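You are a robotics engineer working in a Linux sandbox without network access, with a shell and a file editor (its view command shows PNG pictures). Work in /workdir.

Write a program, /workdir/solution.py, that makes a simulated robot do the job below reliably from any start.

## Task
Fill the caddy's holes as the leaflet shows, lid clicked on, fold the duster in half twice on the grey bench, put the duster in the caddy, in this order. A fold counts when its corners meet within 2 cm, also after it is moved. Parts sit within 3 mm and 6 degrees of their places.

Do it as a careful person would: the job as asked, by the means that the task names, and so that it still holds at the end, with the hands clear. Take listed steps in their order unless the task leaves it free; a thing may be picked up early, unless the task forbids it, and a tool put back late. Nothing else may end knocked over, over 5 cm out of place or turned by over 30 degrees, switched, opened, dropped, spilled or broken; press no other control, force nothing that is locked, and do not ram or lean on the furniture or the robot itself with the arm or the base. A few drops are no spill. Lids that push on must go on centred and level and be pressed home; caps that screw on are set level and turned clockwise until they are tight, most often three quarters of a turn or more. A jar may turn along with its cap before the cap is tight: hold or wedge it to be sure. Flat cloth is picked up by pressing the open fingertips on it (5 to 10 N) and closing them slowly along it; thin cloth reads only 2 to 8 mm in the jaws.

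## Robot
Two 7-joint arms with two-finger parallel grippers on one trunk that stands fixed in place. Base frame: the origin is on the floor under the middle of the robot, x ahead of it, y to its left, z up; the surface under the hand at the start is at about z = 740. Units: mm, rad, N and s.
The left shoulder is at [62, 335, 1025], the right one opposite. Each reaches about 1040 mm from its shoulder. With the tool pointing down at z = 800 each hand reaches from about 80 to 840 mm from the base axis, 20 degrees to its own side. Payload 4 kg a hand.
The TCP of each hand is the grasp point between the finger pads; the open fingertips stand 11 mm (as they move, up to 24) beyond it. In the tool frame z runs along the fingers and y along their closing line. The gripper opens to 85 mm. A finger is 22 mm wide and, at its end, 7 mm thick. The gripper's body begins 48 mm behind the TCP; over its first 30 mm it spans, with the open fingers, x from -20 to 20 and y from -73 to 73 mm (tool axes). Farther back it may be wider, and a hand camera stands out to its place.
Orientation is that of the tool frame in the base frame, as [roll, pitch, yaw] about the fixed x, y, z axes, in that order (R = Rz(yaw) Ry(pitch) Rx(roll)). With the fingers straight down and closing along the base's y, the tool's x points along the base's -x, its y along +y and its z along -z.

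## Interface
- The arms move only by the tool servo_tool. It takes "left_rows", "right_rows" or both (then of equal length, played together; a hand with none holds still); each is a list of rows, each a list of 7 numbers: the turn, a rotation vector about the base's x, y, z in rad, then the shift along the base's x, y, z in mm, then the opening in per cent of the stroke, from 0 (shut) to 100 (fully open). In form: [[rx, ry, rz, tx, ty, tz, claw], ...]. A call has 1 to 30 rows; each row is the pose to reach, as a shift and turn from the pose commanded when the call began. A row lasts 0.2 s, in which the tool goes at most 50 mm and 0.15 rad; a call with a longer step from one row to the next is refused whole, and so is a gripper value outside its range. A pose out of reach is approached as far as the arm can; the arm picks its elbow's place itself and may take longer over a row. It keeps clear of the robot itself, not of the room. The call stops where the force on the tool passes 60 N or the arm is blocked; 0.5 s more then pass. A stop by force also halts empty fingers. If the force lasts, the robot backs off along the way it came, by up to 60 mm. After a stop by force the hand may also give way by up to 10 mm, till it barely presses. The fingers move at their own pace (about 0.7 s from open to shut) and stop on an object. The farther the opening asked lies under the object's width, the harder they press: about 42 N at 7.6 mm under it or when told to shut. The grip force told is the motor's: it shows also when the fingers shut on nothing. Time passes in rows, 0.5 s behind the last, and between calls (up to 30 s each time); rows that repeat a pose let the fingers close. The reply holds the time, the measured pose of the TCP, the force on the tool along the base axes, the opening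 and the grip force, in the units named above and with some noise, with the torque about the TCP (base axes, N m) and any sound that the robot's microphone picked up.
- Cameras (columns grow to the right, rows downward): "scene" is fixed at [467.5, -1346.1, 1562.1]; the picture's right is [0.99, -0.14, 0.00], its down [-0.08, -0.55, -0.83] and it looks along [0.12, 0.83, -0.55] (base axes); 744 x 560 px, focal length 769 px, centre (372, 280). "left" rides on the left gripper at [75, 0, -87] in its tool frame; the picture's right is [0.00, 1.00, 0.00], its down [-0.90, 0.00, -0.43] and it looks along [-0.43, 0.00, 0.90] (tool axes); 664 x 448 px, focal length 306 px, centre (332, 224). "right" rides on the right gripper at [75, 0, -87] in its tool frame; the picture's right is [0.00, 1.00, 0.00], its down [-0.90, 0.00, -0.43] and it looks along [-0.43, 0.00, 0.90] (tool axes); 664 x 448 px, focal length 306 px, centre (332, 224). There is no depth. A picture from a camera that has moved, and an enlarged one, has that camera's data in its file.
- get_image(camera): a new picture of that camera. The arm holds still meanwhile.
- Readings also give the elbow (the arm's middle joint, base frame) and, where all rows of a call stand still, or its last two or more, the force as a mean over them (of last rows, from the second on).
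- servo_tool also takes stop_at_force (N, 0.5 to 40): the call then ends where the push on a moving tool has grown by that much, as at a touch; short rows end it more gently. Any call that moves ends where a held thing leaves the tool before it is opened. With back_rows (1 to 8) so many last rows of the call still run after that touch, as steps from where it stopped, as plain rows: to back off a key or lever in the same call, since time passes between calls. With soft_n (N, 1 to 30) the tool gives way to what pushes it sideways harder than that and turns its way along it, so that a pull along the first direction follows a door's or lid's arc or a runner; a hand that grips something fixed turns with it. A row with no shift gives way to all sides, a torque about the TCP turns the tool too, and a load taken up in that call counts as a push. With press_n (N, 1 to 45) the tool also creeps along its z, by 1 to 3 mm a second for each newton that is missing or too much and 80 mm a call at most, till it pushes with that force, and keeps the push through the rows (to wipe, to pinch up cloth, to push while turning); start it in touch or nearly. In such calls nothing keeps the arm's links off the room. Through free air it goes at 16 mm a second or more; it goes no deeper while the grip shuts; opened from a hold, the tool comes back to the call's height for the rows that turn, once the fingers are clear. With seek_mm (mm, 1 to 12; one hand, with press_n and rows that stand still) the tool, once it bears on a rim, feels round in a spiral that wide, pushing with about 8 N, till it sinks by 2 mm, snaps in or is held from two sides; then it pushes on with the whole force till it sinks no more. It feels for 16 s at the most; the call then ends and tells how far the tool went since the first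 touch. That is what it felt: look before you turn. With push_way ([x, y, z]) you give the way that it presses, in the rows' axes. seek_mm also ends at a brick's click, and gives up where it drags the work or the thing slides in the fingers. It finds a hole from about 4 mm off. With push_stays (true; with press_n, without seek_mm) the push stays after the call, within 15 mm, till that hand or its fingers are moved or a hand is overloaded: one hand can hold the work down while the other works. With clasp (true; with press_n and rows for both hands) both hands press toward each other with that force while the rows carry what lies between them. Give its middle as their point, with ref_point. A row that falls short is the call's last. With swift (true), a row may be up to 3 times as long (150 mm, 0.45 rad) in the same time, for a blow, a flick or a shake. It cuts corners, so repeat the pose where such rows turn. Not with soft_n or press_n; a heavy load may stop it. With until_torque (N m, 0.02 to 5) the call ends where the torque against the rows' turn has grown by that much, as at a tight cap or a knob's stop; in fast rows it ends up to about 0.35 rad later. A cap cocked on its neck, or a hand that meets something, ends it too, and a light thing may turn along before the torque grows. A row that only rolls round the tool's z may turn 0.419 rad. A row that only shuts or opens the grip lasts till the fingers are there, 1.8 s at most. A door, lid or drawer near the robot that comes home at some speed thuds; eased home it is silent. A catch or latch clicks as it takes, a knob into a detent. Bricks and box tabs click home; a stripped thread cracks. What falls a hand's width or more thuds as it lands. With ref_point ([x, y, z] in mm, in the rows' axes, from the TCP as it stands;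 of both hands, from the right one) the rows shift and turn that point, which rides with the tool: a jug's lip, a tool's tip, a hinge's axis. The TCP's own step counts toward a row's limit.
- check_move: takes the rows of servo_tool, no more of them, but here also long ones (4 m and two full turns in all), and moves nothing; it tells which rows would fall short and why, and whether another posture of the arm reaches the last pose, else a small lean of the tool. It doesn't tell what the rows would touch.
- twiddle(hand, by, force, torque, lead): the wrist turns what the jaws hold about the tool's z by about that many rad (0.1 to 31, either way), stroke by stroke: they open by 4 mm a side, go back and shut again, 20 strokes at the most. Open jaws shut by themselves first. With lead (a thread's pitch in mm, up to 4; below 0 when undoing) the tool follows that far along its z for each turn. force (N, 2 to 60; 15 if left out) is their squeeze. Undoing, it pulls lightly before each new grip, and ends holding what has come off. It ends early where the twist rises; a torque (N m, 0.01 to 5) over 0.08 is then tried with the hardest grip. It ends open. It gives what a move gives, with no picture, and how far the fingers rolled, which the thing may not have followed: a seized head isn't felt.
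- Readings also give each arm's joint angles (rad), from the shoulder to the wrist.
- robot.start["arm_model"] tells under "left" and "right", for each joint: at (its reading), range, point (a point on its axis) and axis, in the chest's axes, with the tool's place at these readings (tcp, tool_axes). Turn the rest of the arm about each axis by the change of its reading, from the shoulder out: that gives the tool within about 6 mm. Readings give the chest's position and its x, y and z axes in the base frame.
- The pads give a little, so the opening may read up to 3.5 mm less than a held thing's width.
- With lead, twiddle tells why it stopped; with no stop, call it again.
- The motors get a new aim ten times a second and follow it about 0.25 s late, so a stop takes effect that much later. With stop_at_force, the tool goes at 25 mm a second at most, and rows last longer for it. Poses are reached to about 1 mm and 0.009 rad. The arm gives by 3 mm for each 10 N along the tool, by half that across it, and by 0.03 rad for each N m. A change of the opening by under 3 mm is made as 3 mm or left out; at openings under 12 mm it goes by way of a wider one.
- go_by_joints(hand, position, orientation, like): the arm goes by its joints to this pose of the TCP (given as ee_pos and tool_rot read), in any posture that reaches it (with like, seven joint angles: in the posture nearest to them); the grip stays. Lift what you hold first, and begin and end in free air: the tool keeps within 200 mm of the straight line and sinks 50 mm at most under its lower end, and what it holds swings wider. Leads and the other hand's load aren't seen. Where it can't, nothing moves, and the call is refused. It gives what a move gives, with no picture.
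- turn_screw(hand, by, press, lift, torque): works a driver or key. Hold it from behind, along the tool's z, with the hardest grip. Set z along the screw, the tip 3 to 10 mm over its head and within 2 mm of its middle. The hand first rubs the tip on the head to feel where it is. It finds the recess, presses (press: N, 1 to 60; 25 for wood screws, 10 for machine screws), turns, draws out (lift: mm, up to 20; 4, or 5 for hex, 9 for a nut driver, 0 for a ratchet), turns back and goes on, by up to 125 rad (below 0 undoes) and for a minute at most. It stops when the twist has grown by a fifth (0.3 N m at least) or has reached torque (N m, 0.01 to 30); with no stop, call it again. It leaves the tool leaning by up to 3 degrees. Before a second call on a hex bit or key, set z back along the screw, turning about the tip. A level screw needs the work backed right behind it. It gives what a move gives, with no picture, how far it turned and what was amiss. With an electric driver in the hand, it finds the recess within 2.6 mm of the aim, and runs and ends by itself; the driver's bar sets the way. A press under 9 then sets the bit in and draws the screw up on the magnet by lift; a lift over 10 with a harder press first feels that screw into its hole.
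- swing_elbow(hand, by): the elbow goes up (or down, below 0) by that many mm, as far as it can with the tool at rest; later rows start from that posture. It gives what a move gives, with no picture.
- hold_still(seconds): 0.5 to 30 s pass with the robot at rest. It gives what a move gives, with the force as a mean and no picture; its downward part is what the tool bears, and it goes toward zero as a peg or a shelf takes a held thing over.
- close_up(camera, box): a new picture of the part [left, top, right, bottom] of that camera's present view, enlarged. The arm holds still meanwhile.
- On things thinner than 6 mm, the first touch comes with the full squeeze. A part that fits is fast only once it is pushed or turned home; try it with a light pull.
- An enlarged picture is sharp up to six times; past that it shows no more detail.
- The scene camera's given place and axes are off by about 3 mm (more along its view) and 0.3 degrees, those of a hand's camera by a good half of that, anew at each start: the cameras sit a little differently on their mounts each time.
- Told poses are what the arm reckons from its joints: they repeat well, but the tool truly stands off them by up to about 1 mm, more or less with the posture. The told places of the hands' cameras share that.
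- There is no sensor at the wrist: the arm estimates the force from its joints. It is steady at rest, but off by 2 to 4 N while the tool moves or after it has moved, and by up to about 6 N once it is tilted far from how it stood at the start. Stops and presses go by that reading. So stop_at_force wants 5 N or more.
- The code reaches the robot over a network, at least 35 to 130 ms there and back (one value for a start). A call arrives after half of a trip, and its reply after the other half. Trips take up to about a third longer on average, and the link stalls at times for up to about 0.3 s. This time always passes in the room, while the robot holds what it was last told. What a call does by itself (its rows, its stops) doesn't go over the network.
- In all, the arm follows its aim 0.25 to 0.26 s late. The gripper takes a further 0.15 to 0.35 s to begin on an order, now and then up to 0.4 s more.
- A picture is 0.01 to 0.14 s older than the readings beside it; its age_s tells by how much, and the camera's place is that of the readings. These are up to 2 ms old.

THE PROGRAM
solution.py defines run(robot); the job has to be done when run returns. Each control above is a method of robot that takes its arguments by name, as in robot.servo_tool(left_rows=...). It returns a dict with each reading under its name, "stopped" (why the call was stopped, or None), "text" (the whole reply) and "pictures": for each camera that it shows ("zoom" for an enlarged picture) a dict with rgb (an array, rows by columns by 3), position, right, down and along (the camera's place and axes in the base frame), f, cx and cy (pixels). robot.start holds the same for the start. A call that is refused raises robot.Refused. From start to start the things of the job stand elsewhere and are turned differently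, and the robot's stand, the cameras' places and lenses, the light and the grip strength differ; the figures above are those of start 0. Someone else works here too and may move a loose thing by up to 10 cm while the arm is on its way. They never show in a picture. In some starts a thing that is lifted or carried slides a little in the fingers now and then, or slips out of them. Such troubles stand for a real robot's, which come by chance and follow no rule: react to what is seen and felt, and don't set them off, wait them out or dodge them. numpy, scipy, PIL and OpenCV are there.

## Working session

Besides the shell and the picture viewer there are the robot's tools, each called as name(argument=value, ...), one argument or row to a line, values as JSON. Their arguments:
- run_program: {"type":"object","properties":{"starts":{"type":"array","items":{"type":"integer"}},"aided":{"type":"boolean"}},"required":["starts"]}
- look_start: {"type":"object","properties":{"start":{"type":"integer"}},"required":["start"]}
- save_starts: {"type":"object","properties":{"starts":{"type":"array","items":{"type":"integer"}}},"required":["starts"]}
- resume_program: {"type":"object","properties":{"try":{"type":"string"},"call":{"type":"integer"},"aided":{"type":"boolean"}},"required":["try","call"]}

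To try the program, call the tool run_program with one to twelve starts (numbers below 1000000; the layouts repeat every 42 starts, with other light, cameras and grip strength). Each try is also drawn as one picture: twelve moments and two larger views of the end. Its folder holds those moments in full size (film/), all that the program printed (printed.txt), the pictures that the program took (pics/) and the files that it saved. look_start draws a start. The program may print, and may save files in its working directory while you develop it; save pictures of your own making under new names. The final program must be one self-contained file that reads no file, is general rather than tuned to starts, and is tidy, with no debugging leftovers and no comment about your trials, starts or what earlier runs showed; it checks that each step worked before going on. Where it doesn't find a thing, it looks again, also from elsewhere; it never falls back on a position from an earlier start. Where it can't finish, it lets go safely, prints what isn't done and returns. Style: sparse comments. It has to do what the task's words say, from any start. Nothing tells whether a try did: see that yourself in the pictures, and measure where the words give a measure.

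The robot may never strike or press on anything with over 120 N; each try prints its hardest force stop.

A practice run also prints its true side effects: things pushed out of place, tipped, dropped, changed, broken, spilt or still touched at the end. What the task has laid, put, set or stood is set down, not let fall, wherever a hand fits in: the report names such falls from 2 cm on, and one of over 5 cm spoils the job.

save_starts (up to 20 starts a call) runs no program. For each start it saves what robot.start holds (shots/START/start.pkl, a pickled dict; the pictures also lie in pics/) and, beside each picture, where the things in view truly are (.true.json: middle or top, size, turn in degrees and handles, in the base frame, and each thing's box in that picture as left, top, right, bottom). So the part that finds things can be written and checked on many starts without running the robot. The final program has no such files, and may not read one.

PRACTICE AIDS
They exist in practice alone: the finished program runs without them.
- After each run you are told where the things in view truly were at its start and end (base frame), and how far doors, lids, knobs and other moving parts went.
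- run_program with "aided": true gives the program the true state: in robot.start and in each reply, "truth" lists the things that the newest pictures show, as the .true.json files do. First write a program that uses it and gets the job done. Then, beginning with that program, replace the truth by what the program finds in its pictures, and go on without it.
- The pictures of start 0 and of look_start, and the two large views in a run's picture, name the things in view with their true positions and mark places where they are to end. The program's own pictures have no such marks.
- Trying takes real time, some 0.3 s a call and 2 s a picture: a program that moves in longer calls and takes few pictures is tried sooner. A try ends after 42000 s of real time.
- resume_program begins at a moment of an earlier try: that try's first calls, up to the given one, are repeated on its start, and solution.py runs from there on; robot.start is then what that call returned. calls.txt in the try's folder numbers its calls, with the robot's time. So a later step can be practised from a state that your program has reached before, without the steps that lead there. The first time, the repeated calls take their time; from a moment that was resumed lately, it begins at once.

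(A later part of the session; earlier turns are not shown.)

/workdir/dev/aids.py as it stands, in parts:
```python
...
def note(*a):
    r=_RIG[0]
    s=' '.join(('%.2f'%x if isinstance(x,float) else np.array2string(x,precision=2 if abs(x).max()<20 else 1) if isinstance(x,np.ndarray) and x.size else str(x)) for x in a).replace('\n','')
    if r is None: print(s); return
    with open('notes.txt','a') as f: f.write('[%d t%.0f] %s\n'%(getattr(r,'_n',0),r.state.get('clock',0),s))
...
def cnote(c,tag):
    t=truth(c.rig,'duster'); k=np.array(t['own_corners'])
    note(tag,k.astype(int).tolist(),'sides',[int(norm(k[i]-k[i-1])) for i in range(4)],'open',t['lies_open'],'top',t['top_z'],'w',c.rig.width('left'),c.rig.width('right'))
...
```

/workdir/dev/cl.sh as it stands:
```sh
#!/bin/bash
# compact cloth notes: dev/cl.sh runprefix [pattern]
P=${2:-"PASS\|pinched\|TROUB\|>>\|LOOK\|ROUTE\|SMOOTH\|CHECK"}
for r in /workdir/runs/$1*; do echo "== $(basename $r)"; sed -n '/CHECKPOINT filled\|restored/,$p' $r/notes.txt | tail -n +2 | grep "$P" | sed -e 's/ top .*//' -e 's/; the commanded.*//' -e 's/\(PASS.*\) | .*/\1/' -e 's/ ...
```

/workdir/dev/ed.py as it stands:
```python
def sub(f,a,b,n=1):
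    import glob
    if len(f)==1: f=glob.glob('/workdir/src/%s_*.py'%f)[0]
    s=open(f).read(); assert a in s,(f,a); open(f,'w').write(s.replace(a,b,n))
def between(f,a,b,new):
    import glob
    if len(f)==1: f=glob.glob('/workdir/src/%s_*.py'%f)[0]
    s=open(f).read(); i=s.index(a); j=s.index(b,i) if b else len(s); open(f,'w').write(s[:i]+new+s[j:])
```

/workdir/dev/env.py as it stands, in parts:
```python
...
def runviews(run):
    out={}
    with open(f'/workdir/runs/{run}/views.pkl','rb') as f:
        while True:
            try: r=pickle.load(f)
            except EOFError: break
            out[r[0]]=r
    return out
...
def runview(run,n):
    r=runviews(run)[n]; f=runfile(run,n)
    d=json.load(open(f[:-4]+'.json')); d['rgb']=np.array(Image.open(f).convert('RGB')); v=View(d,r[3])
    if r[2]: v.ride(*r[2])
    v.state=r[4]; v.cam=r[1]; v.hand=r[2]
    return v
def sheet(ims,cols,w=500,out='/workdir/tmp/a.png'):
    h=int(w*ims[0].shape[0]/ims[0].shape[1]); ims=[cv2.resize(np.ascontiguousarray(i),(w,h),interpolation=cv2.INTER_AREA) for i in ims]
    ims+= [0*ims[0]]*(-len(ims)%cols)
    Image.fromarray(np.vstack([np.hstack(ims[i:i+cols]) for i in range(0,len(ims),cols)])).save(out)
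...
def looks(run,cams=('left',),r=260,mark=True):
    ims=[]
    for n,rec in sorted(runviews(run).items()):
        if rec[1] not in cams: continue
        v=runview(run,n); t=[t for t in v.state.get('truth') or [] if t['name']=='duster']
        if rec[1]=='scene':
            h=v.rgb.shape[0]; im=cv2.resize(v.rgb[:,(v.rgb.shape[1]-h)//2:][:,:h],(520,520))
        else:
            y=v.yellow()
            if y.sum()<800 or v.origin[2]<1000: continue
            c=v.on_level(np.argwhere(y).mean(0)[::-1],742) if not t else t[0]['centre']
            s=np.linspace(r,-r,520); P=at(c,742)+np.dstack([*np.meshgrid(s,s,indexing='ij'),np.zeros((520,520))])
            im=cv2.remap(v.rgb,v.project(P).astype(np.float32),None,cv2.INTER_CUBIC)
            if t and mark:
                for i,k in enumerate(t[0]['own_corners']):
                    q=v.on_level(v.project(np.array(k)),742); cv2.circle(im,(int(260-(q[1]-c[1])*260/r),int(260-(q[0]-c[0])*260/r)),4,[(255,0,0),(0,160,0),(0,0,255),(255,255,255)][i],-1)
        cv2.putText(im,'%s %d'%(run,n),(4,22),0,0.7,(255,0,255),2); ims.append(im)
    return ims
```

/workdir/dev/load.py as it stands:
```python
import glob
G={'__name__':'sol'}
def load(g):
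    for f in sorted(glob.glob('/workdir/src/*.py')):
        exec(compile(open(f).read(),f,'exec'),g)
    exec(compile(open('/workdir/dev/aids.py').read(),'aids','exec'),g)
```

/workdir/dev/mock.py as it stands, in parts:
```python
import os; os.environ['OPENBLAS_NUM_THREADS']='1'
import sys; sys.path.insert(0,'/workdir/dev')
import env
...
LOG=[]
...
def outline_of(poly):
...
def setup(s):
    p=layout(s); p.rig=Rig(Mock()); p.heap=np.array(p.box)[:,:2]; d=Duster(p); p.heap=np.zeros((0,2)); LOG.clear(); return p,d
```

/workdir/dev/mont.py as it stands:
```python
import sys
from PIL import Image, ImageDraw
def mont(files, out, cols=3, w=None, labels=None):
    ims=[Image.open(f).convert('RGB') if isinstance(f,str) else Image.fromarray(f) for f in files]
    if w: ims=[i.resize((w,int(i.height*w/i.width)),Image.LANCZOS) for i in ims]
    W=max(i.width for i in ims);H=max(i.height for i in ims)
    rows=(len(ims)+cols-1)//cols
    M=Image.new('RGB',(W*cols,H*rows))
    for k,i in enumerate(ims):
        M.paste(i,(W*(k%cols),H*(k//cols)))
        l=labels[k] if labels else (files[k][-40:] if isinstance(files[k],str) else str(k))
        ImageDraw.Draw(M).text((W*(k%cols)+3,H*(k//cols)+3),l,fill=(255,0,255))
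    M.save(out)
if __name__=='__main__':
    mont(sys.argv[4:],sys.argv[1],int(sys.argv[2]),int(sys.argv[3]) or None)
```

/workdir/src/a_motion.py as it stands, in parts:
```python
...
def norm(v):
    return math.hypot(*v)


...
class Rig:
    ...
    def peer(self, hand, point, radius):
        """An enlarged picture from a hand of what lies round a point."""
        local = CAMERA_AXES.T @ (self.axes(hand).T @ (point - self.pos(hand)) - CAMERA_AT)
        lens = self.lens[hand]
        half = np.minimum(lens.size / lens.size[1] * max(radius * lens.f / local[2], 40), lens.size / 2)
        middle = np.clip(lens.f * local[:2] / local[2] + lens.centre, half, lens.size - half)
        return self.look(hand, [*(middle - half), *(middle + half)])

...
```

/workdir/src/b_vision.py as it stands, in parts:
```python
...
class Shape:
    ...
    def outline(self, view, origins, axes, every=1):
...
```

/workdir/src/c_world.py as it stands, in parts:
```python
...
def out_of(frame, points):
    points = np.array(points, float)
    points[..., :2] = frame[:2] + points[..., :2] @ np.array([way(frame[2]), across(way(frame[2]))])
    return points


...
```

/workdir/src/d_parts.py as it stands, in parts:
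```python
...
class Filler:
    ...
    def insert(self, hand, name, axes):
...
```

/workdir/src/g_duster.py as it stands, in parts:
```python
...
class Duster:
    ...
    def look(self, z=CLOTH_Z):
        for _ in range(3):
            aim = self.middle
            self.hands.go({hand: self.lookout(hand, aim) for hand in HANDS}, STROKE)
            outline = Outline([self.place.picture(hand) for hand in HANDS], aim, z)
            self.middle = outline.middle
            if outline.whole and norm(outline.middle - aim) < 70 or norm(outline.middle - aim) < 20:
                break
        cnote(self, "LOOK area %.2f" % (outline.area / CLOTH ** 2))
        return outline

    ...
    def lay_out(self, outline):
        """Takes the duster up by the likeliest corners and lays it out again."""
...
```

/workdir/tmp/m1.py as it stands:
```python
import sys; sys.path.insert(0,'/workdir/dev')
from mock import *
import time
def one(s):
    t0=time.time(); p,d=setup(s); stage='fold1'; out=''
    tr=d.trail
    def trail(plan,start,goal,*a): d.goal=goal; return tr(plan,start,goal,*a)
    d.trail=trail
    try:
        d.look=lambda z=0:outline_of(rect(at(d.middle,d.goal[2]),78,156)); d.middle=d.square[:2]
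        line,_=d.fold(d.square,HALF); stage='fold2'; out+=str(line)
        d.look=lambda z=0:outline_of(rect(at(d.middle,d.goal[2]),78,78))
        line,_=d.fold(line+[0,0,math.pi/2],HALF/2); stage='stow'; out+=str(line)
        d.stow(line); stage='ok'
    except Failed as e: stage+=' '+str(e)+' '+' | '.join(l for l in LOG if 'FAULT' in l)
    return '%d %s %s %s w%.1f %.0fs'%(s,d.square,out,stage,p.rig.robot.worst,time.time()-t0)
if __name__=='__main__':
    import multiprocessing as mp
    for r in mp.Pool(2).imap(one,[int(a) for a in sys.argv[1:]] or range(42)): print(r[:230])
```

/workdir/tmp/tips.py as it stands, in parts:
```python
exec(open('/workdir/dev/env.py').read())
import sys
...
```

```bash
cd /workdir && python3 - <<'E'
import sys; sys.path.insert(0,'/workdir/dev')
from ed import *
sub('g','''        cnote(self, "LOOK area''','''        note("", *[self.rig.peer(h, at(self.middle, z), np.linalg.norm(outline.points - self.middle, axis=1).max()) and "" for h in HANDS])
        cnote(self, "LOOK area''')
sub('/workdir/dev/env.py',"v.origin[2]<1000","v.origin[2]<1000 or v.f>345")
E
cat > tmp/m2.py <<'E'
import sys; sys.path.insert(0,'/workdir/dev')
from mock import *
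def one(s):
    p,d=setup(s); out=''
    tr=d.trail
    def trail(plan,start,goal,*a): d.goal=goal; return tr(plan,start,goal,*a)
    d.trail=trail
    m=d.middle
    try:
        d.lay_out(outline_of(out_of(at(m,-0.25),[(0,140),(-35,100),(-35,-100),(0,-140),(35,-100),(35,100)]))); out+=' roll%.0f'%d.goal[2]
        d.lay_out(outline_of(out_of(d.goal,[(20,170),(20,-170),(-200,0)]))); out+=' tri%.0f'%d.goal[2]
        d.lay_out(outline_of(out_of(d.goal,[(30,156),(30,-156),(-270,-156),(-270,156)]))); out+=' sq%.0f'%d.goal[2]
        d.lay_out(outline_of(out_of(d.goal,[(30,156),(30,-156),(-270,-156),(-270,156)]))); out+=' sq%.0f'%d.goal[2]
    except Failed as e: out+=' '+str(e)+' '+' | '.join(l for l in LOG[-2:] if 'FAULT' in l)
    return '%d %s %s w%.1f %s'%(s,d.square,out,p.rig.robot.worst,[l.split()[2] for l in LOG if 'PASS' in l])
if __name__=='__main__':
    import multiprocessing as mp
    for r in mp.Pool(2).imap(one,[int(a) for a in sys.argv[1:]] or range(42)): print(r[:230])
E
python3 tmp/m2.py 4 5 6 7 12 21 23 27 28 32 38 41
```

```text
4 [556.  12.   0.]  roll0 tri-3 sq-3 sq0 w0.5 ['3.96', '4.42', '2.23', '2.29']
5 [544.  -4.   0.]  roll0 tri-3 sq-3 sq0 w0.5 ['3.99', '4.38', '2.22', '2.25']
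6 [544.  -4.   0.]  roll0 tri-3 sq0 sq-3 w0.5 ['4.07', '4.37', '2.25', '2.22']
7 [496.  -4.   0.]  roll0 tri-3 sq0 sq-3 w0.5 ['4.09', '4.37', '2.24', '2.27']
12 [508.  -4.   0.]  roll0 tri-3 sq-3 sq0 w0.5 ['3.96', '4.37', '2.22', '2.24']
21 [544.  -4.   0.]  roll0 tri-3 sq-3 sq0 w0.5 ['4.02', '4.38', '2.22', '2.25']
23 [532.  -4.   0.]  roll0 tri-3 sq0 sq-3 w0.5 ['4.08', '4.37', '2.25', '2.22']
27 [508. -20.   0.]  roll0 tri-3 sq0 sq-3 w0.5 ['4.09', '4.36', '2.24', '2.24']
28 [568.  -4.   0.]  roll0 tri-3 sq-3 sq0 w0.5 ['4.19', '4.45', '2.23', '2.33']
32 [496.  -4.   0.]  roll0 tri-3 sq-3 sq0 w0.5 ['4.10', '4.37', '2.23', '2.24']
38 [532.  44.   0.]  roll0 tri-3 sq0 sq-3 w0.5 ['4.19', '4.36', '2.25', '2.23']
41 [568.  -4.   0.]  roll0 tri-3 sq0 sq-3 w0.5 ['4.19', '4.43', '2.37', '2.22']
```

run_program(
  starts=[4,5,6,7,12,21,23,41],
  aided=true,
)

```text
start 4: the program ran to its end; ended at 476 s after 240 calls; force stops 0; side effects: none; picture: runs/020_start4/film.png
truly, at the start (base frame, mm): wooden caddy middle [634.0, -503.0, 757.0], turned -108.0 degrees; blue polish can middle [481.0, -99.0, 761.0], turned 99.0 degrees; white lime stick middle [486.0, 37.0, 768.0], turned 179.0 degrees; red rouge bar middle [405.0, -40.0, 771.0], turned 70.0 degrees; dabbing brush middle [422.0, -107.0, 781.0], turned 86.0 degrees; can lid middle [472.0, 186.0, 745.0], turned -57.0 degrees; duster middle [658.0, 51.0, 763.0], its own corners [[698.0, 135.0, 741.0], [663.0, 59.0, 741.0], [596.0, -84.0, 741.0], [603.0, 71.0, 749.0]], 19% lying open; grey bench top [725.0, -180.0, 740.0], turned -90.0 degrees; caddy top [674.0, -516.0, 746.0], turned -108.0 degrees; leaflet middle [853.0, -110.0, 873.0], turned -94.0 degrees
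truly, at the end (base frame, mm): wooden caddy middle [634.0, -503.0, 757.0], turned -109.0 degrees; blue polish can middle [551.0, -396.0, 767.0], turned 66.0 degrees; white lime stick middle [530.0, -460.0, 774.0], turned -153.0 degrees; red rouge bar middle [513.0, -507.0, 777.0], turned -109.0 degrees; dabbing brush middle [499.0, -551.0, 787.0], turned -60.0 degrees; can lid middle [551.0, -396.0, 786.0], turned -30.0 degrees; duster middle [683.0, -518.0, 760.0], its own corners [[647.0, -521.0, 747.0], [676.0, -566.0, 748.0], [586.0, -577.0, 753.0], [583.0, -472.0, 747.0]], 26% lying open; grey bench top [725.0, -180.0, 740.0], turned -90.0 degrees; caddy top [674.0, -516.0, 746.0], turned -109.0 degrees

start 5: the program ran to its end; ended at 418 s after 218 calls; force stops 0; side effects: none; picture: runs/020_start5/film.png
truly, at the start (base frame, mm): wooden caddy middle [559.0, -523.0, 757.0], turned 161.0 degrees; blue polish can middle [435.0, -126.0, 761.0], turned 12.0 degrees; white lime stick middle [447.0, -248.0, 768.0], turned 166.0 degrees; red rouge bar middle [406.0, 65.0, 771.0], turned 19.0 degrees; dabbing brush middle [371.0, -206.0, 781.0], turned -175.0 degrees; can lid middle [479.0, -22.0, 745.0], turned -36.0 degrees; duster middle [637.0, 156.0, 760.0], its own corners [[661.0, 252.0, 741.0], [633.0, 172.0, 741.0], [598.0, 20.0, 741.0], [677.0, 135.0, 741.0]], 21% lying open; grey bench top [675.0, -180.0, 740.0], turned -90.0 degrees; caddy top [546.0, -562.0, 746.0], turned 161.0 degrees
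truly, at the end (base frame, mm): wooden caddy middle [557.0, -524.0, 757.0], turned 161.0 degrees; blue polish can middle [663.0, -441.0, 767.0], turned 11.0 degrees; white lime stick middle [601.0, -420.0, 774.0], turned 128.0 degrees; red rouge bar middle [553.0, -403.0, 777.0], turned -19.0 degrees; dabbing brush middle [508.0, -387.0, 787.0], turned 146.0 degrees; can lid middle [663.0, -441.0, 786.0], turned -72.0 degrees; duster middle [536.0, -461.0, 778.0], its own corners [[418.0, -455.0, 741.0], [498.0, -493.0, 767.0], [600.0, -362.0, 793.0], [594.0, -344.0, 767.0]], 33% lying open; caddy top [544.0, -564.0, 746.0], turned 161.0 degrees

start 6: the program ran to its end; ended at 472 s after 237 calls; force stops 0; side effects: none; picture: runs/020_start6/film.png
truly, at the start (base frame, mm): wooden caddy middle [544.0, -472.0, 757.0], turned -138.0 degrees; blue polish can middle [639.0, -86.0, 761.0], turned -46.0 degrees; white lime stick middle [558.0, -36.0, 768.0], turned -86.0 degrees; red rouge bar middle [445.0, 159.0, 771.0], turned 41.0 degrees; dabbing brush middle [457.0, 225.0, 781.0], turned -139.0 degrees; can lid middle [477.0, 288.0, 745.0], turned 11.0 degrees; duster middle [643.0, 153.0, 757.0], its own corners [[673.0, 258.0, 741.0], [668.0, 159.0, 741.0], [592.0, 7.0, 741.0], [685.0, 153.0, 762.0]], 22% lying open; grey bench top [675.0, -130.0, 740.0], turned -90.0 degrees; caddy top [572.0, -504.0, 746.0], turned -138.0 degrees
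truly, at the end (base frame, mm): wooden caddy middle [544.0, -473.0, 757.0], turned -138.0 degrees; blue polish can middle [524.0, -339.0, 767.0], turned -80.0 degrees; white lime stick middle [475.0, -383.0, 774.0], turned -74.0 degrees; red rouge bar middle [437.0, -417.0, 777.0], turned 41.0 degrees; dabbing brush middle [347.0, -461.0, 762.0], turned -112.0 degrees; can lid middle [524.0, -339.0, 786.0], turned 142.0 degrees; duster middle [571.0, -5.0, 742.0], its own corners [[721.0, -155.0, 741.0], [485.0, -158.0, 741.0], [483.0, 153.0, 741.0], [721.0, 147.0, 741.0]], 86% lying open; grey bench top [675.0, -130.0, 740.0], turned -90.0 degrees; caddy top [572.0, -504.0, 746.0], turned -138.0 degrees; leaflet middle [882.0, -220.0, 873.0], turned -100.0 degrees
the duster could not be spread

start 7: the program ran to its end; ended at 437 s after 227 calls; force stops 0; side effects: none; picture: runs/020_start7/film.png
truly, at the start (base frame, mm): wooden caddy middle [493.0, -414.0, 757.0], turned -164.0 degrees; blue polish can middle [334.0, 116.0, 761.0], turned 107.0 degrees; white lime stick middle [461.0, -137.0, 768.0], turned -14.0 degrees; red rouge bar middle [380.0, 276.0, 771.0], turned -34.0 degrees; dabbing brush middle [376.0, -99.0, 781.0], turned -1.0 degrees; can lid middle [369.0, 415.0, 745.0], turned 121.0 degrees; duster middle [570.0, 264.0, 757.0], its own corners [[623.0, 346.0, 741.0], [584.0, 273.0, 741.0], [461.0, 146.0, 741.0], [591.0, 267.0, 779.0]], 21% lying open; grey bench top [625.0, -30.0, 740.0], turned -90.0 degrees; caddy top [505.0, -454.0, 746.0], turned -164.0 degrees; leaflet middle [838.0, -156.0, 873.0], turned -81.0 degrees
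truly, at the end (base frame, mm): wooden caddy middle [490.0, -414.0, 757.0], turned -163.0 degrees; blue polish can middle [527.0, -283.0, 767.0], turned 18.0 degrees; white lime stick middle [464.0, -304.0, 774.0], turned -22.0 degrees; red rouge bar middle [415.0, -319.0, 777.0], turned -73.0 degrees; dabbing brush middle [370.0, -333.0, 787.0], turned -14.0 degrees; can lid middle [527.0, -283.0, 786.0], turned -96.0 degrees; duster middle [502.0, -351.0, 772.0], its own corners [[430.0, -329.0, 763.0], [532.0, -233.0, 741.0], [464.0, -272.0, 763.0], [459.0, -433.0, 747.0]], 33% lying open; grey bench top [625.0, -30.0, 740.0], turned -90.0 degrees; caddy top [502.0, -454.0, 746.0], turned -163.0 degrees

start 12: the program ran to its end; ended at 501 s after 248 calls; force stops 0; side effects: none; picture: runs/020_start12/film.png
truly, at the start (base frame, mm): wooden caddy middle [506.0, -410.0, 757.0], turned -80.0 degrees; blue polish can middle [457.0, -204.0, 761.0], turned -56.0 degrees; white lime stick middle [524.0, -107.0, 768.0], turned 125.0 degrees; red rouge bar middle [450.0, 48.0, 771.0], turned 20.0 degrees; dabbing brush middle [466.0, -106.0, 781.0], turned 159.0 degrees; can lid middle [442.0, 174.0, 745.0], turned -17.0 degrees; duster middle [612.0, 96.0, 759.0], its own corners [[605.0, 183.0, 741.0], [619.0, 101.0, 741.0], [616.0, -64.0, 741.0], [657.0, 104.0, 741.0]], 21% lying open; grey bench top [625.0, -180.0, 740.0], turned -90.0 degrees; caddy top [547.0, -403.0, 746.0], turned -80.0 degrees
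truly, at the end (base frame, mm): wooden caddy middle [514.0, -420.0, 757.0], turned -84.0 degrees; blue polish can middle [394.0, -359.0, 767.0], turned -80.0 degrees; white lime stick middle [400.0, -425.0, 774.0], turned 11.0 degrees; red rouge bar middle [406.0, -475.0, 777.0], turned -84.0 degrees; dabbing brush middle [411.0, -521.0, 787.0], turned 45.0 degrees; can lid middle [394.0, -359.0, 786.0], turned -161.0 degrees; duster middle [510.0, 14.0, 743.0], its own corners [[459.0, -137.0, 745.0], [425.0, 102.0, 743.0], [637.0, 186.0, 741.0], [658.0, -124.0, 742.0]], 76% lying open; grey bench top [625.0, -180.0, 740.0], turned -90.0 degrees; caddy top [556.0, -416.0, 746.0], turned -84.0 degrees; leaflet middle [858.0, -106.0, 873.0], turned -93.0 degrees
the duster could not be spread

start 21: the program ran to its end; ended at 431 s after 226 calls; force stops 0; side effects: none; picture: runs/020_start21/film.png
truly, at the start (base frame, mm): wooden caddy middle [560.0, -427.0, 757.0], turned -147.0 degrees; blue polish can middle [440.0, 119.0, 761.0], turned -165.0 degrees; white lime stick middle [455.0, -145.0, 768.0], turned 70.0 degrees; red rouge bar middle [416.0, -15.0, 771.0], turned 55.0 degrees; dabbing brush middle [384.0, -122.0, 781.0], turned -94.0 degrees; can lid middle [436.0, 245.0, 745.0], turned -158.0 degrees; duster middle [651.0, 141.0, 760.0], its own corners [[682.0, 242.0, 741.0], [663.0, 145.0, 741.0], [612.0, 3.0, 741.0], [648.0, 116.0, 756.0]], 19% lying open; grey bench top [675.0, -180.0, 740.0], turned -90.0 degrees; caddy top [583.0, -462.0, 746.0], turned -147.0 degrees
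truly, at the end (base frame, mm): wooden caddy middle [560.0, -427.0, 757.0], turned -147.0 degrees; blue polish can middle [561.0, -292.0, 767.0], turned 139.0 degrees; white lime stick middle [505.0, -328.0, 774.0], turned 73.0 degrees; red rouge bar middle [463.0, -357.0, 777.0], turned 33.0 degrees; dabbing brush middle [423.0, -382.0, 787.0], turned -91.0 degrees; can lid middle [561.0, -292.0, 786.0], turned -169.0 degrees; duster middle [561.0, -428.0, 763.0], its own corners [[536.0, -529.0, 752.0], [518.0, -324.0, 786.0], [465.0, -414.0, 747.0], [485.0, -430.0, 753.0]], 23% lying open; caddy top [583.0, -463.0, 746.0], turned -147.0 degrees; leaflet middle [883.0, -241.0, 873.0], turned -98.0 degrees

start 23: the program ran to its end; ended at 428 s after 220 calls; force stops 0; side effects: none; picture: runs/020_start23/film.png
truly, at the start (base frame, mm): wooden caddy middle [579.0, -395.0, 757.0], turned 175.0 degrees; blue polish can middle [425.0, 250.0, 761.0], turned -20.0 degrees; white lime stick middle [438.0, 174.0, 768.0], turned -129.0 degrees; red rouge bar middle [493.0, 386.0, 771.0], turned 82.0 degrees; dabbing brush middle [381.0, -241.0, 781.0], turned 144.0 degrees; can lid middle [485.0, -103.0, 745.0], turned -158.0 degrees; duster middle [598.0, 232.0, 758.0], its own corners [[639.0, 336.0, 741.0], [602.0, 258.0, 741.0], [519.0, 102.0, 741.0], [639.0, 212.0, 752.0]], 23% lying open; grey bench top [675.0, -130.0, 740.0], turned -90.0 degrees; caddy top [575.0, -437.0, 746.0], turned 175.0 degrees
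truly, at the end (base frame, mm): wooden caddy middle [579.0, -395.0, 757.0], turned 175.0 degrees; blue polish can middle [664.0, -289.0, 767.0], turned -41.0 degrees; white lime stick middle [597.0, -283.0, 774.0], turned 166.0 degrees; red rouge bar middle [546.0, -278.0, 777.0], turned -5.0 degrees; dabbing brush middle [500.0, -274.0, 787.0], turned 128.0 degrees; can lid middle [664.0, -289.0, 786.0], turned 167.0 degrees; duster middle [580.0, -425.0, 758.0], its own corners [[486.0, -475.0, 747.0], [613.0, -378.0, 747.0], [494.0, -496.0, 752.0], [494.0, -460.0, 748.0]], 21% lying open; caddy top [575.0, -437.0, 746.0], turned 175.0 degrees

start 41: the program ran to its end; ended at 452 s after 220 calls; force stops 0; side effects: none; picture: runs/020_start41/film.png
truly, at the start (base frame, mm): wooden caddy middle [613.0, -445.0, 757.0], turned 91.0 degrees; blue polish can middle [463.0, -24.0, 761.0], turned 86.0 degrees; white lime stick middle [643.0, -195.0, 768.0], turned 60.0 degrees; red rouge bar middle [463.0, 125.0, 771.0], turned 129.0 degrees; dabbing brush middle [512.0, 132.0, 781.0], turned -118.0 degrees; can lid middle [591.0, -98.0, 745.0], turned -80.0 degrees; duster middle [650.0, 304.0, 759.0], its own corners [[689.0, 382.0, 741.0], [673.0, 309.0, 741.0], [595.0, 159.0, 744.0], [695.0, 253.0, 741.0]], 22% lying open; grey bench top [725.0, -80.0, 740.0], turned -90.0 degrees; caddy top [571.0, -446.0, 746.0], turned 91.0 degrees
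truly, at the end (base frame, mm): wooden caddy middle [613.0, -445.0, 757.0], turned 91.0 degrees; blue polish can middle [727.0, -518.0, 767.0], turned 11.0 degrees; white lime stick middle [726.0, -452.0, 774.0], turned 30.0 degrees; red rouge bar middle [725.0, -400.0, 777.0], turned 1.0 degrees; dabbing brush middle [724.0, -354.0, 787.0], turned 107.0 degrees; can lid middle [727.0, -518.0, 786.0], turned -126.0 degrees; duster middle [572.0, -454.0, 756.0], its own corners [[491.0, -540.0, 747.0], [520.0, -483.0, 747.0], [497.0, -465.0, 747.0], [504.0, -495.0, 747.0]], 28% lying open; caddy top [571.0, -446.0, 746.0], turned 91.0 degrees
```

```bash
cd /workdir
W=200 dev/cl.sh 020 "PASS\|pinched\|TROUB\|>>\|LOOK\|ROUTE\|half\|box\|CHECK" | head -120
```

```text
== 020_start12
106 LOOK 0.19|P lr 11.33 [(0,52,5.6),(2,11,3.9)]|112 pinched 68 6 [4.3,4.1] [4.1,2.4] [-0.0,0.0]
122 LOOK 0.51|P rl 5.31 [(2,5,2.7),(1,18,1.8)]|128 pinched 58 10 [14.4,3.6] [14.0,2.0] [0.0,0.0]|130 TROUBLE is not in the jaws
141 LOOK 0.19|P rl 14.91 [(3,116,3.8),(2,88,5.1)]|147 pinched 58 10 [6.0,3.6] [2.4,3.6] [-0.0,-0.4]
161 LOOK 0.25|P rl 9.10 [(0,110,2.1),(2,112,3.0)]|167 pinched 68 10 [6.9,4.8] [4.8,3.6] [0.0,-0.4]
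180 LOOK 0.29|P lr 9.30 [(2,127,2.5),(3,1,1.8)]|186 pinched 58 10 [7.6,2.0] [2.8,2.0] [-0.0,0.2]
199 LOOK 0.27|P lr 8.94 [(2,2,4.2),(3,32,2.7)]|205 pinched 68 6 [13.2,4.3] [11.6,2.4] [0.0,-0.0]
215 LOOK 0.53|P rl 5.86 [(3,9,4.2),(2,2,0.7)]|221 pinched 58 6 [3.6,3.2] [3.6,2.0] [-0.0,0.0]
235 LOOK 0.69|P lr 4.40 [(1,37,2.1),(0,17,1.2)]|241 pinched 68 6 [2.4,4.8] [2.0,2.0] [0.0,0.0]|248 TROUBLE could not be spread|

== 020_start21
122 LOOK 0.17|P rl 9.88 [(2,30,4.3),(0,35,4.0)]|128 pinched 68 10 [6.0,6.5] [3.1,2.9] [0.2,-0.0]
141 LOOK 0.44|P lr 5.79 [(1,2,0.8),(2,85,2.1)]|147 pinched 58 6 [2.1,2.1] [2.1,2.1] [0.0,0.0]
161 LOOK 0.61|P rl 4.42 [(0,2,0.6),(1,2,2.2)]|167 pinched 58 10 [4.7,2.1] [2.1,2.1] [0.0,-0.0]
178 LOOK 0.96|178 half 307.12 5.50 3.92|178 half 302.38 6.33 5.08|178 CHECKPOINT flat|P lr 2.08 []|184 pinched 60 10 [2.1,2.1] [2.1,2.1] [0.0,0.0]
194 LOOK 0.49|195 box [158. 319.8] 0.95|195 CHECKPOINT once|P lr 1.64 []|201 pinched 60 6 [1.6,2.1] [1.6,2.1] [-0.4,0.4]
212 LOOK 0.30|213 box [170.7 250.1] 0.69|213 CHECKPOINT twice|P r 0.08 []|219 pinched 60 10 [6.5] [2.1] [0.0]
226 LOOK end [[536,-529,752],[518,-324,786],[465,-414,747],[485,-430,753]] sides [111,208,111,26] open 0.23|

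== 020_start23
107 LOOK 0.20|P lr 9.05 [(0,36,3.7),(2,14,4.2)]|113 pinched 58 6 [6.0,2.9] [3.6,2.9] [0.0,-0.0]
123 LOOK 0.32|P rl 8.54 [(2,5,4.4),(1,38,1.9)]|129 pinched 68 6 [4.3,2.4] [2.4,2.4] [-0.0,-0.0]
139 LOOK 0.74|P lr 2.26 [(0,4,1.1),(3,0,0.7)]|145 pinched 58 6 [1.9,1.9] [1.9,1.9] [-0.0,-0.0]
156 LOOK 0.87|156 half 301.06 4.34 12.10|P rl 2.29 [(2,2,0.7),(1,4,1.2)]|162 pinched 68 10 [2.4,1.9] [2.4,1.9] [0.0,-0.0]
173 LOOK 0.82|173 half 300.00 12.60 23.40|173 half 303.99 4.49 6.71|173 CHECKPOINT flat|P lr 2.11 []|179 pinched 60 10 [1.9,2.9] [1.9,1.9] [0.0,-0.0]
189 LOOK 0.47|190 box [155.2 316.3] 0.93|190 CHECKPOINT once|P lr 1.63 []|196 pinched 60 10 [2.9,6.0] [1.9,3.1] [-0.6,0.2]
206 LOOK 0.24|207 box [162. 161.] 0.89|207 CHECKPOINT twice|P r 0.04 []|213 pinched 80 6 [3.1] [3.1] [0.0]
220 LOOK end [[486,-475,747],[613,-378,747],[494,-496,752],[494,-460,748]] sides [17,159,167,36] open 0.21|

== 020_start4
127 LOOK 0.17|P lr 10.68 [(0,36,5.1),(2,17,3.7)]|133 pinched 58 10 [4.0,5.6] [3.3,2.6] [0.0,0.0]
143 LOOK 0.45|P rl 6.76 [(2,48,4.2),(1,3,1.2)]|149 pinched 68 10 [2.0,2.0] [2.0,2.0] [-0.0,-0.0]
159 LOOK 0.73|P lr 2.95 [(0,4,1.6),(3,2,0.9)]|165 pinched 68 6 [2.3,5.9] [2.3,2.0] [0.0,-0.0]
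177 LOOK 0.88|177 half 298.64 7.01 6.68|P rl 2.70 [(2,3,1.0),(1,4,1.3)]|183 pinched 68 10 [2.3,5.9] [2.3,2.0] [0.0,-0.0]
193 LOOK 0.81|193 half 303.15 5.44 4.74|193 CHECKPOINT flat|P lr 3.09 []|199 pinched 60 6 [6.3,2.0] [2.0,2.0] [0.0,0.0]
209 LOOK 0.51|210 box [162.7 329.9] 0.92|210 CHECKPOINT once|P lr 1.73 []|216 pinched 72 10 [5.9,2.0] [2.3,2.0] [-0.6,0.2]
226 LOOK 0.30|227 box [191.8 203.9] 0.76|227 CHECKPOINT twice|P r 0.06 []|233 pinched 80 10 [6.9] [4.0] [0.0]
240 LOOK end [[647,-521,747],[676,-566,748],[586,-577,753],[583,-472,747]] sides [80,53,90,105] open 0.26|

== 020_start41
103 LOOK 0.19|P rl 10.94 [(2,1,3.7),(0,33,5.0)]|109 pinched 58 10 [8.0,6.1] [3.2,5.6] [0.4,0.0]
119 LOOK 0.42|P lr 7.44 [(1,3,0.8),(2,50,5.2)]|125 pinched 68 6 [1.9,6.4] [1.9,2.9] [0.0,-0.0]
137 LOOK 0.44|P rl 4.92 [(0,3,1.0),(1,4,1.7)]|143 pinched 58 10 [1.9,6.4] [1.9,2.4] [-0.0,-0.0]
155 LOOK 0.86|155 half 307.20 7.09 2.74|P lr 1.79 [(2,4,0.8),(3,2,0.6)]|161 pinched 68 10 [5.6,12.8] [1.9,1.9] [0.0,0.0]
172 LOOK 0.87|172 half 301.89 3.16 6.47|172 CHECKPOINT flat|P lr 3.00 []|178 pinched 60 6 [1.9,6.1] [1.9,1.9] [0.0,-0.0]
188 LOOK 0.48|189 box [158.2 313. ] 0.95|189 CHECKPOINT once|P lr 1.73 []|195 pinched 60 6 [2.4,6.1] [2.4,5.6] [-0.2,0.6]
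206 LOOK 0.29|207 box [192. 198.8] 0.75|207 CHECKPOINT twice|P r 0.04 []|213 pinched 80 10 [8.3] [4.5] [-0.0]
220 LOOK end [[491,-540,747],[520,-483,747],[497,-465,747],[504,-495,747]] sides [46,63,29,30] open 0.28|

== 020_start5
107 LOOK 0.19|P lr 10.94 [(0,36,4.8),(2,14,4.3)]|113 pinched 58 6 [4.0,4.4] [3.6,2.8] [-0.0,0.2]
123 LOOK 0.39|P rl 4.32 [(2,0,0.9),(1,3,1.8)]|128 >> row 3 (right hand): lost|129 pinched 68 10 [51.2,49.6] [0.0,0.0] [-0.0,-0.0]|129 TROUBLE is not in the jaws
137 LOOK 0.39|P rl 4.84 [(2,2,0.8),(1,4,1.3)]|143 pinched 68 10 [14.8,4.4] [14.8,2.0] [0.0,0.0]
154 LOOK 0.80|154 half 302.05 5.40 18.65|P lr 2.40 [(0,5,1.1),(3,2,0.7)]|160 pinched 58 6 [4.0,2.0] [2.4,2.0] [0.0,0.0]
171 LOOK 0.86|171 half 307.71 3.40 6.99|171 CHECKPOINT flat|P lr 2.05 []|177 pinched 60 10 [3.2,4.8] [2.0,2.0] [0.0,0.0]
187 LOOK 0.49|188 box [157.4 318.2] 0.95|188 CHECKPOINT once|P lr 1.63 []|194 pinched 60 10 [2.0,2.8] [2.0,2.8] [0.6,-0.2]
204 LOOK 0.26|205 box [172.2 171.1] 0.84|205 CHECKPOINT twice|P r 0.07 []|211 pinched 60 10 [14.8] [14.4] [0.0]
218 LOOK end [[418,-455,741],[498,-493,767],[600,-362,793],[594,-344,767]] sides [209,92,168,32] open 0.33|

== 020_start6
103 LOOK 0.19|P lr 9.68 [(0,17,4.8),(2,14,3.3)]|109 pinched 58 6 [3.6,6.0] [3.6,1.9] [0.0,-0.0]
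122 LOOK 0.37|P rl 7.32 [(2,7,3.6),(1,2,1.9)]|128 pinched 58 10 [7.2,5.5] [2.9,1.9] [-0.0,0.0]
142 LOOK 0.65|P lr 3.21 [(1,14,1.9),(0,3,0.5)]|148 pinched 68 6 [12.0,1.9] [6.8,1.9] [-0.0,0.0]|149 >> row 16 (left hand): lost|149 TROUBLE is not in the jaws
157 LOOK 0.18|P lr 15.44 [(0,84,3.9),(2,99,4.7)]|163 pinched 58 6 [8.8,7.2] [6.5,4.8] [-0.6,-0.2]
175 LOOK 0.34|P rl 7.95 [(2,89,3.6),(1,3,0.8)]|181 pinched 58 6 [1.9,5.2] [1.9,2.4] [0.0,0.2]
192 LOOK 0.59|P lr 4.35 [(1,5,2.4),(0,4,1.0)]|198 pinched 58 6 [2.4,1.9] [2.4,1.9] [-0.0,0.0]
209 LOOK 0.84|P rl 4.60 [(0,3,1.4),(3,21,1.9)]|215 pinched 58 6 [6.0,1.9] [1.9,1.9] [0.0,0.2]
226 LOOK 0.86|P lr 1.75 [(2,2,0.6),(1,0,0.7)]|232 pinched 58 6 [1.9,1.9] [1.9,1.9] [-0.0,0.0]|237 TROUBLE could not be spread|

== 020_start7
111 LOOK 0.18|P lr 10.32 [(0,37,4.8),(2,1,4.4)]|117 pinched 68 6 [14.8,2.0] [14.8,2.0] [0.0,-0.0]
127 LOOK 0.52|P rl 4.01 [(2,2,2.4),(1,2,1.0)]|133 pinched 68 10 [4.3,14.0] [2.7,13.7] [-0.0,0.0]
145 LOOK 0.70|P lr 4.01 [(1,33,1.3),(0,2,0.9)]|151 pinched 68 10 [5.5,12.1] [2.3,2.3] [0.0,0.0]
163 LOOK 0.76|P rl 2.76 [(3,2,0.9),(2,3,1.4)]|169 pinched 58 10 [4.3,2.0] [2.0,2.0] [0.0,-0.0]
180 LOOK 0.89|180 half 305.42 5.95 5.38|180 CHECKPOINT flat|P lr 1.89 []|186 pinched 60 10 [2.0,4.7] [2.0,2.0] [0.0,0.0]
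196 LOOK 0.49|197 box [157.7 311.9] 0.97|197 CHECKPOINT once|P lr 1.63 []|203 pinched 60 6 [1.6,2.0] [1.6,2.0] [0.2,-0.6]
213 LOOK 0.30|214 box [161.5 229.4] 0.80|214 CHECKPOINT twice|P r 0.06 []|220 pinched 80 10 [12.5] [11.3] [-0.0]
227 LOOK end [[430,-329,763],[532,-233,741],[464,-272,763],[459,-433,747]] sides [109,141,81,161] open 0.33|
```

```bash
cd /workdir && cat > dev/folds.py <<'E'
import re,glob,sys,json,numpy as np
for f in sorted(glob.glob(f'/workdir/runs/{sys.argv[1]}*/notes.txt')):
    t=open(f).read(); k=max(t.find('CHECKPOINT flat'),t.find('restored'))
    if k<0: continue
    out=[]
    for l in t[k:].split('\n'):
        m=re.match(r'\[(\d+) t\d+\] (\w+).*?(\[\[.*?\]\])',l)
        if m:
            c=np.array(json.loads(m[3])); d=[int(np.hypot(*(c[i]-c[i-1])[:2])) for i in range(4)]+[int(np.hypot(*(c[i]-c[i+2])[:2])) for i in range(2)]
            z='z'+','.join(str(v-740) for v in sorted(c[:,2])) if m[2]=='LOOK' else ''
            if m[2]=='hang': d=[int(np.linalg.norm(c[i]-c[i-1])) for i in range(4)]
            out.append('%s%s %s %s'%(m[2],m[1] if m[2]=='LOOK' else '',sorted(x for x in d if x<240),z))
        m=re.match(r'.*\] (pinched .*?\] \[.*?\]|box.*|TROUBLE.*|X .*)',l)
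        if m: out.append(('\n  ' if 'pinched' in l else '')+m[1].replace('pinched','p'))
    print(f.split('/')[3],' | '.join(out).replace(', ',',').replace('  |',' |'))
E
python3 dev/folds.py 020
cat > tmp/z.py <<'E'
import sys; sys.path.insert(0,'/workdir/dev')
from env import *
ims=[]; k=int(sys.argv[1])
for r in sys.argv[3:]:
    L=[]
    for n,rec in sorted(runviews(r).items()):
        if rec[1]=='scene' and n>20:
            im=runview(r,n).rgb.copy(); cv2.putText(im,'%s %d'%(r,n),(4,32),0,1.1,(255,0,255),2); L.append(im)
    ims+=L+[0*L[0]]*(-len(L)%k) if L else []
sheet(ims,k,int(sys.argv[2]))
E
python3 tmp/z.py 5 380 020_start21 020_start23 020_start41 020_start5
```

```text
020_start21 
  p 60 10 [2.1,2.1] [2.1,2.1] | hang [4,16] | laid [3,7] | LOOK194 [2,7] z1,1,1,2 | box [158.  319.8] 0.95 | 
  p 60 6 [1.6,2.1] [1.6,2.1] | hang [11,133,140,221] | laid [13,94,166,179,205,218] | LOOK212 [13,95,173,186,205,217] z2,3,3,11 | box [170.7 250.1] 0.69 | 
  p 60 10 [6.5] [2.1] | hang [77,90,127,236] | laid [36,108,109,118,143,210] | LOOK226 [25,104,111,111,135,205] z7,12,13,46
020_start23 
  p 60 10 [1.9,2.9] [1.9,1.9] | hang [16,53] | laid [12,55] | LOOK189 [13,52] z1,1,1,1 | box [155.2 316.3] 0.93 | 
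  p 60 10 [2.9,6.0] [1.9,3.1] | hang [10,21,22,32] | laid [5,18,20,26,31,39] | LOOK206 [6,20,21,25,30,40] z1,2,3,7 | box [162. 161.] 0.89 | 
  p 80 6 [3.1] [3.1] | hang [21,32,124,147] | laid [12,17,17,134,135,146] | LOOK220 [17,22,36,144,159,167] z7,7,8,12
020_start4 
  p 60 6 [6.3,2.0] [2.0,2.0] | hang [29,39] | laid [21,39] | LOOK209 [21,40] z1,1,4,7 | box [162.7 329.9] 0.92 | 
  p 72 10 [5.9,2.0] [2.3,2.0] | hang [24,73,121,133] | laid [49,94,106,108,118,135] | LOOK226 [43,94,109,111,118,136] z1,1,2,5 | box [191.8 203.9] 0.76 | 
  p 80 10 [6.9] [4.0] | hang [40,66,79,83] | laid [49,63,78,79,83,126] | LOOK240 [53,80,82,90,105,132] z7,7,8,13
020_start41 
  p 60 6 [1.9,6.1] [1.9,1.9] | hang [11,28] | laid [8,31] | LOOK188 [2,10] z1,1,5,7 | box [158.2 313. ] 0.95 | 
  p 60 6 [2.4,6.1] [2.4,5.6] | hang [12,13,37,51] | laid [9,18,52,58,65,70] | LOOK206 [13,15,57,61,66,67] z0,1,1,5 | box [192.  198.8] 0.75 | 
  p 80 10 [8.3] [4.5] | hang [8,40,44,58] | laid [26,26,38,42,45,63] | LOOK220 [20,29,30,46,63,75] z7,7,7,7
020_start5 
  p 60 10 [3.2,4.8] [2.0,2.0] | hang [20,30] | laid [12,35] | LOOK187 [8,18] z1,1,1,6 | box [157.4 318.2] 0.95 | 
  p 60 10 [2.0,2.8] [2.0,2.8] | hang [13,24,50,53] | laid [12,31,31,42,47,59] | LOOK204 [11,31,31,41,48,59] z1,1,1,2 | box [172.2 171.1] 0.84 | 
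  p 60 10 [14.8] [14.4] | hang [46,125,191,197] | laid [23,94,165,179,201,205] | LOOK218 [18,88,166,177,204,208] z1,27,27,53
020_start7 
  p 60 10 [2.0,4.7] [2.0,2.0] | hang [5,15] | laid [2,5] | LOOK196 [2,6] z1,4,4,4 | box [157.7 311.9] 0.97 | 
  p 60 6 [1.6,2.0] [1.6,2.0] | hang [22,95,136,150] | laid [26,108,118,128,161,184] | LOOK213 [22,108,118,128,164,184] z1,1,1,4 | box [161.5 229.4] 0.80 | 
  p 80 10 [12.5] [11.3] | hang [85,143,160,208] | laid [64,78,136,137,187,236] | LOOK227 [66,78,107,140,161,212] z1,7,23,23
```

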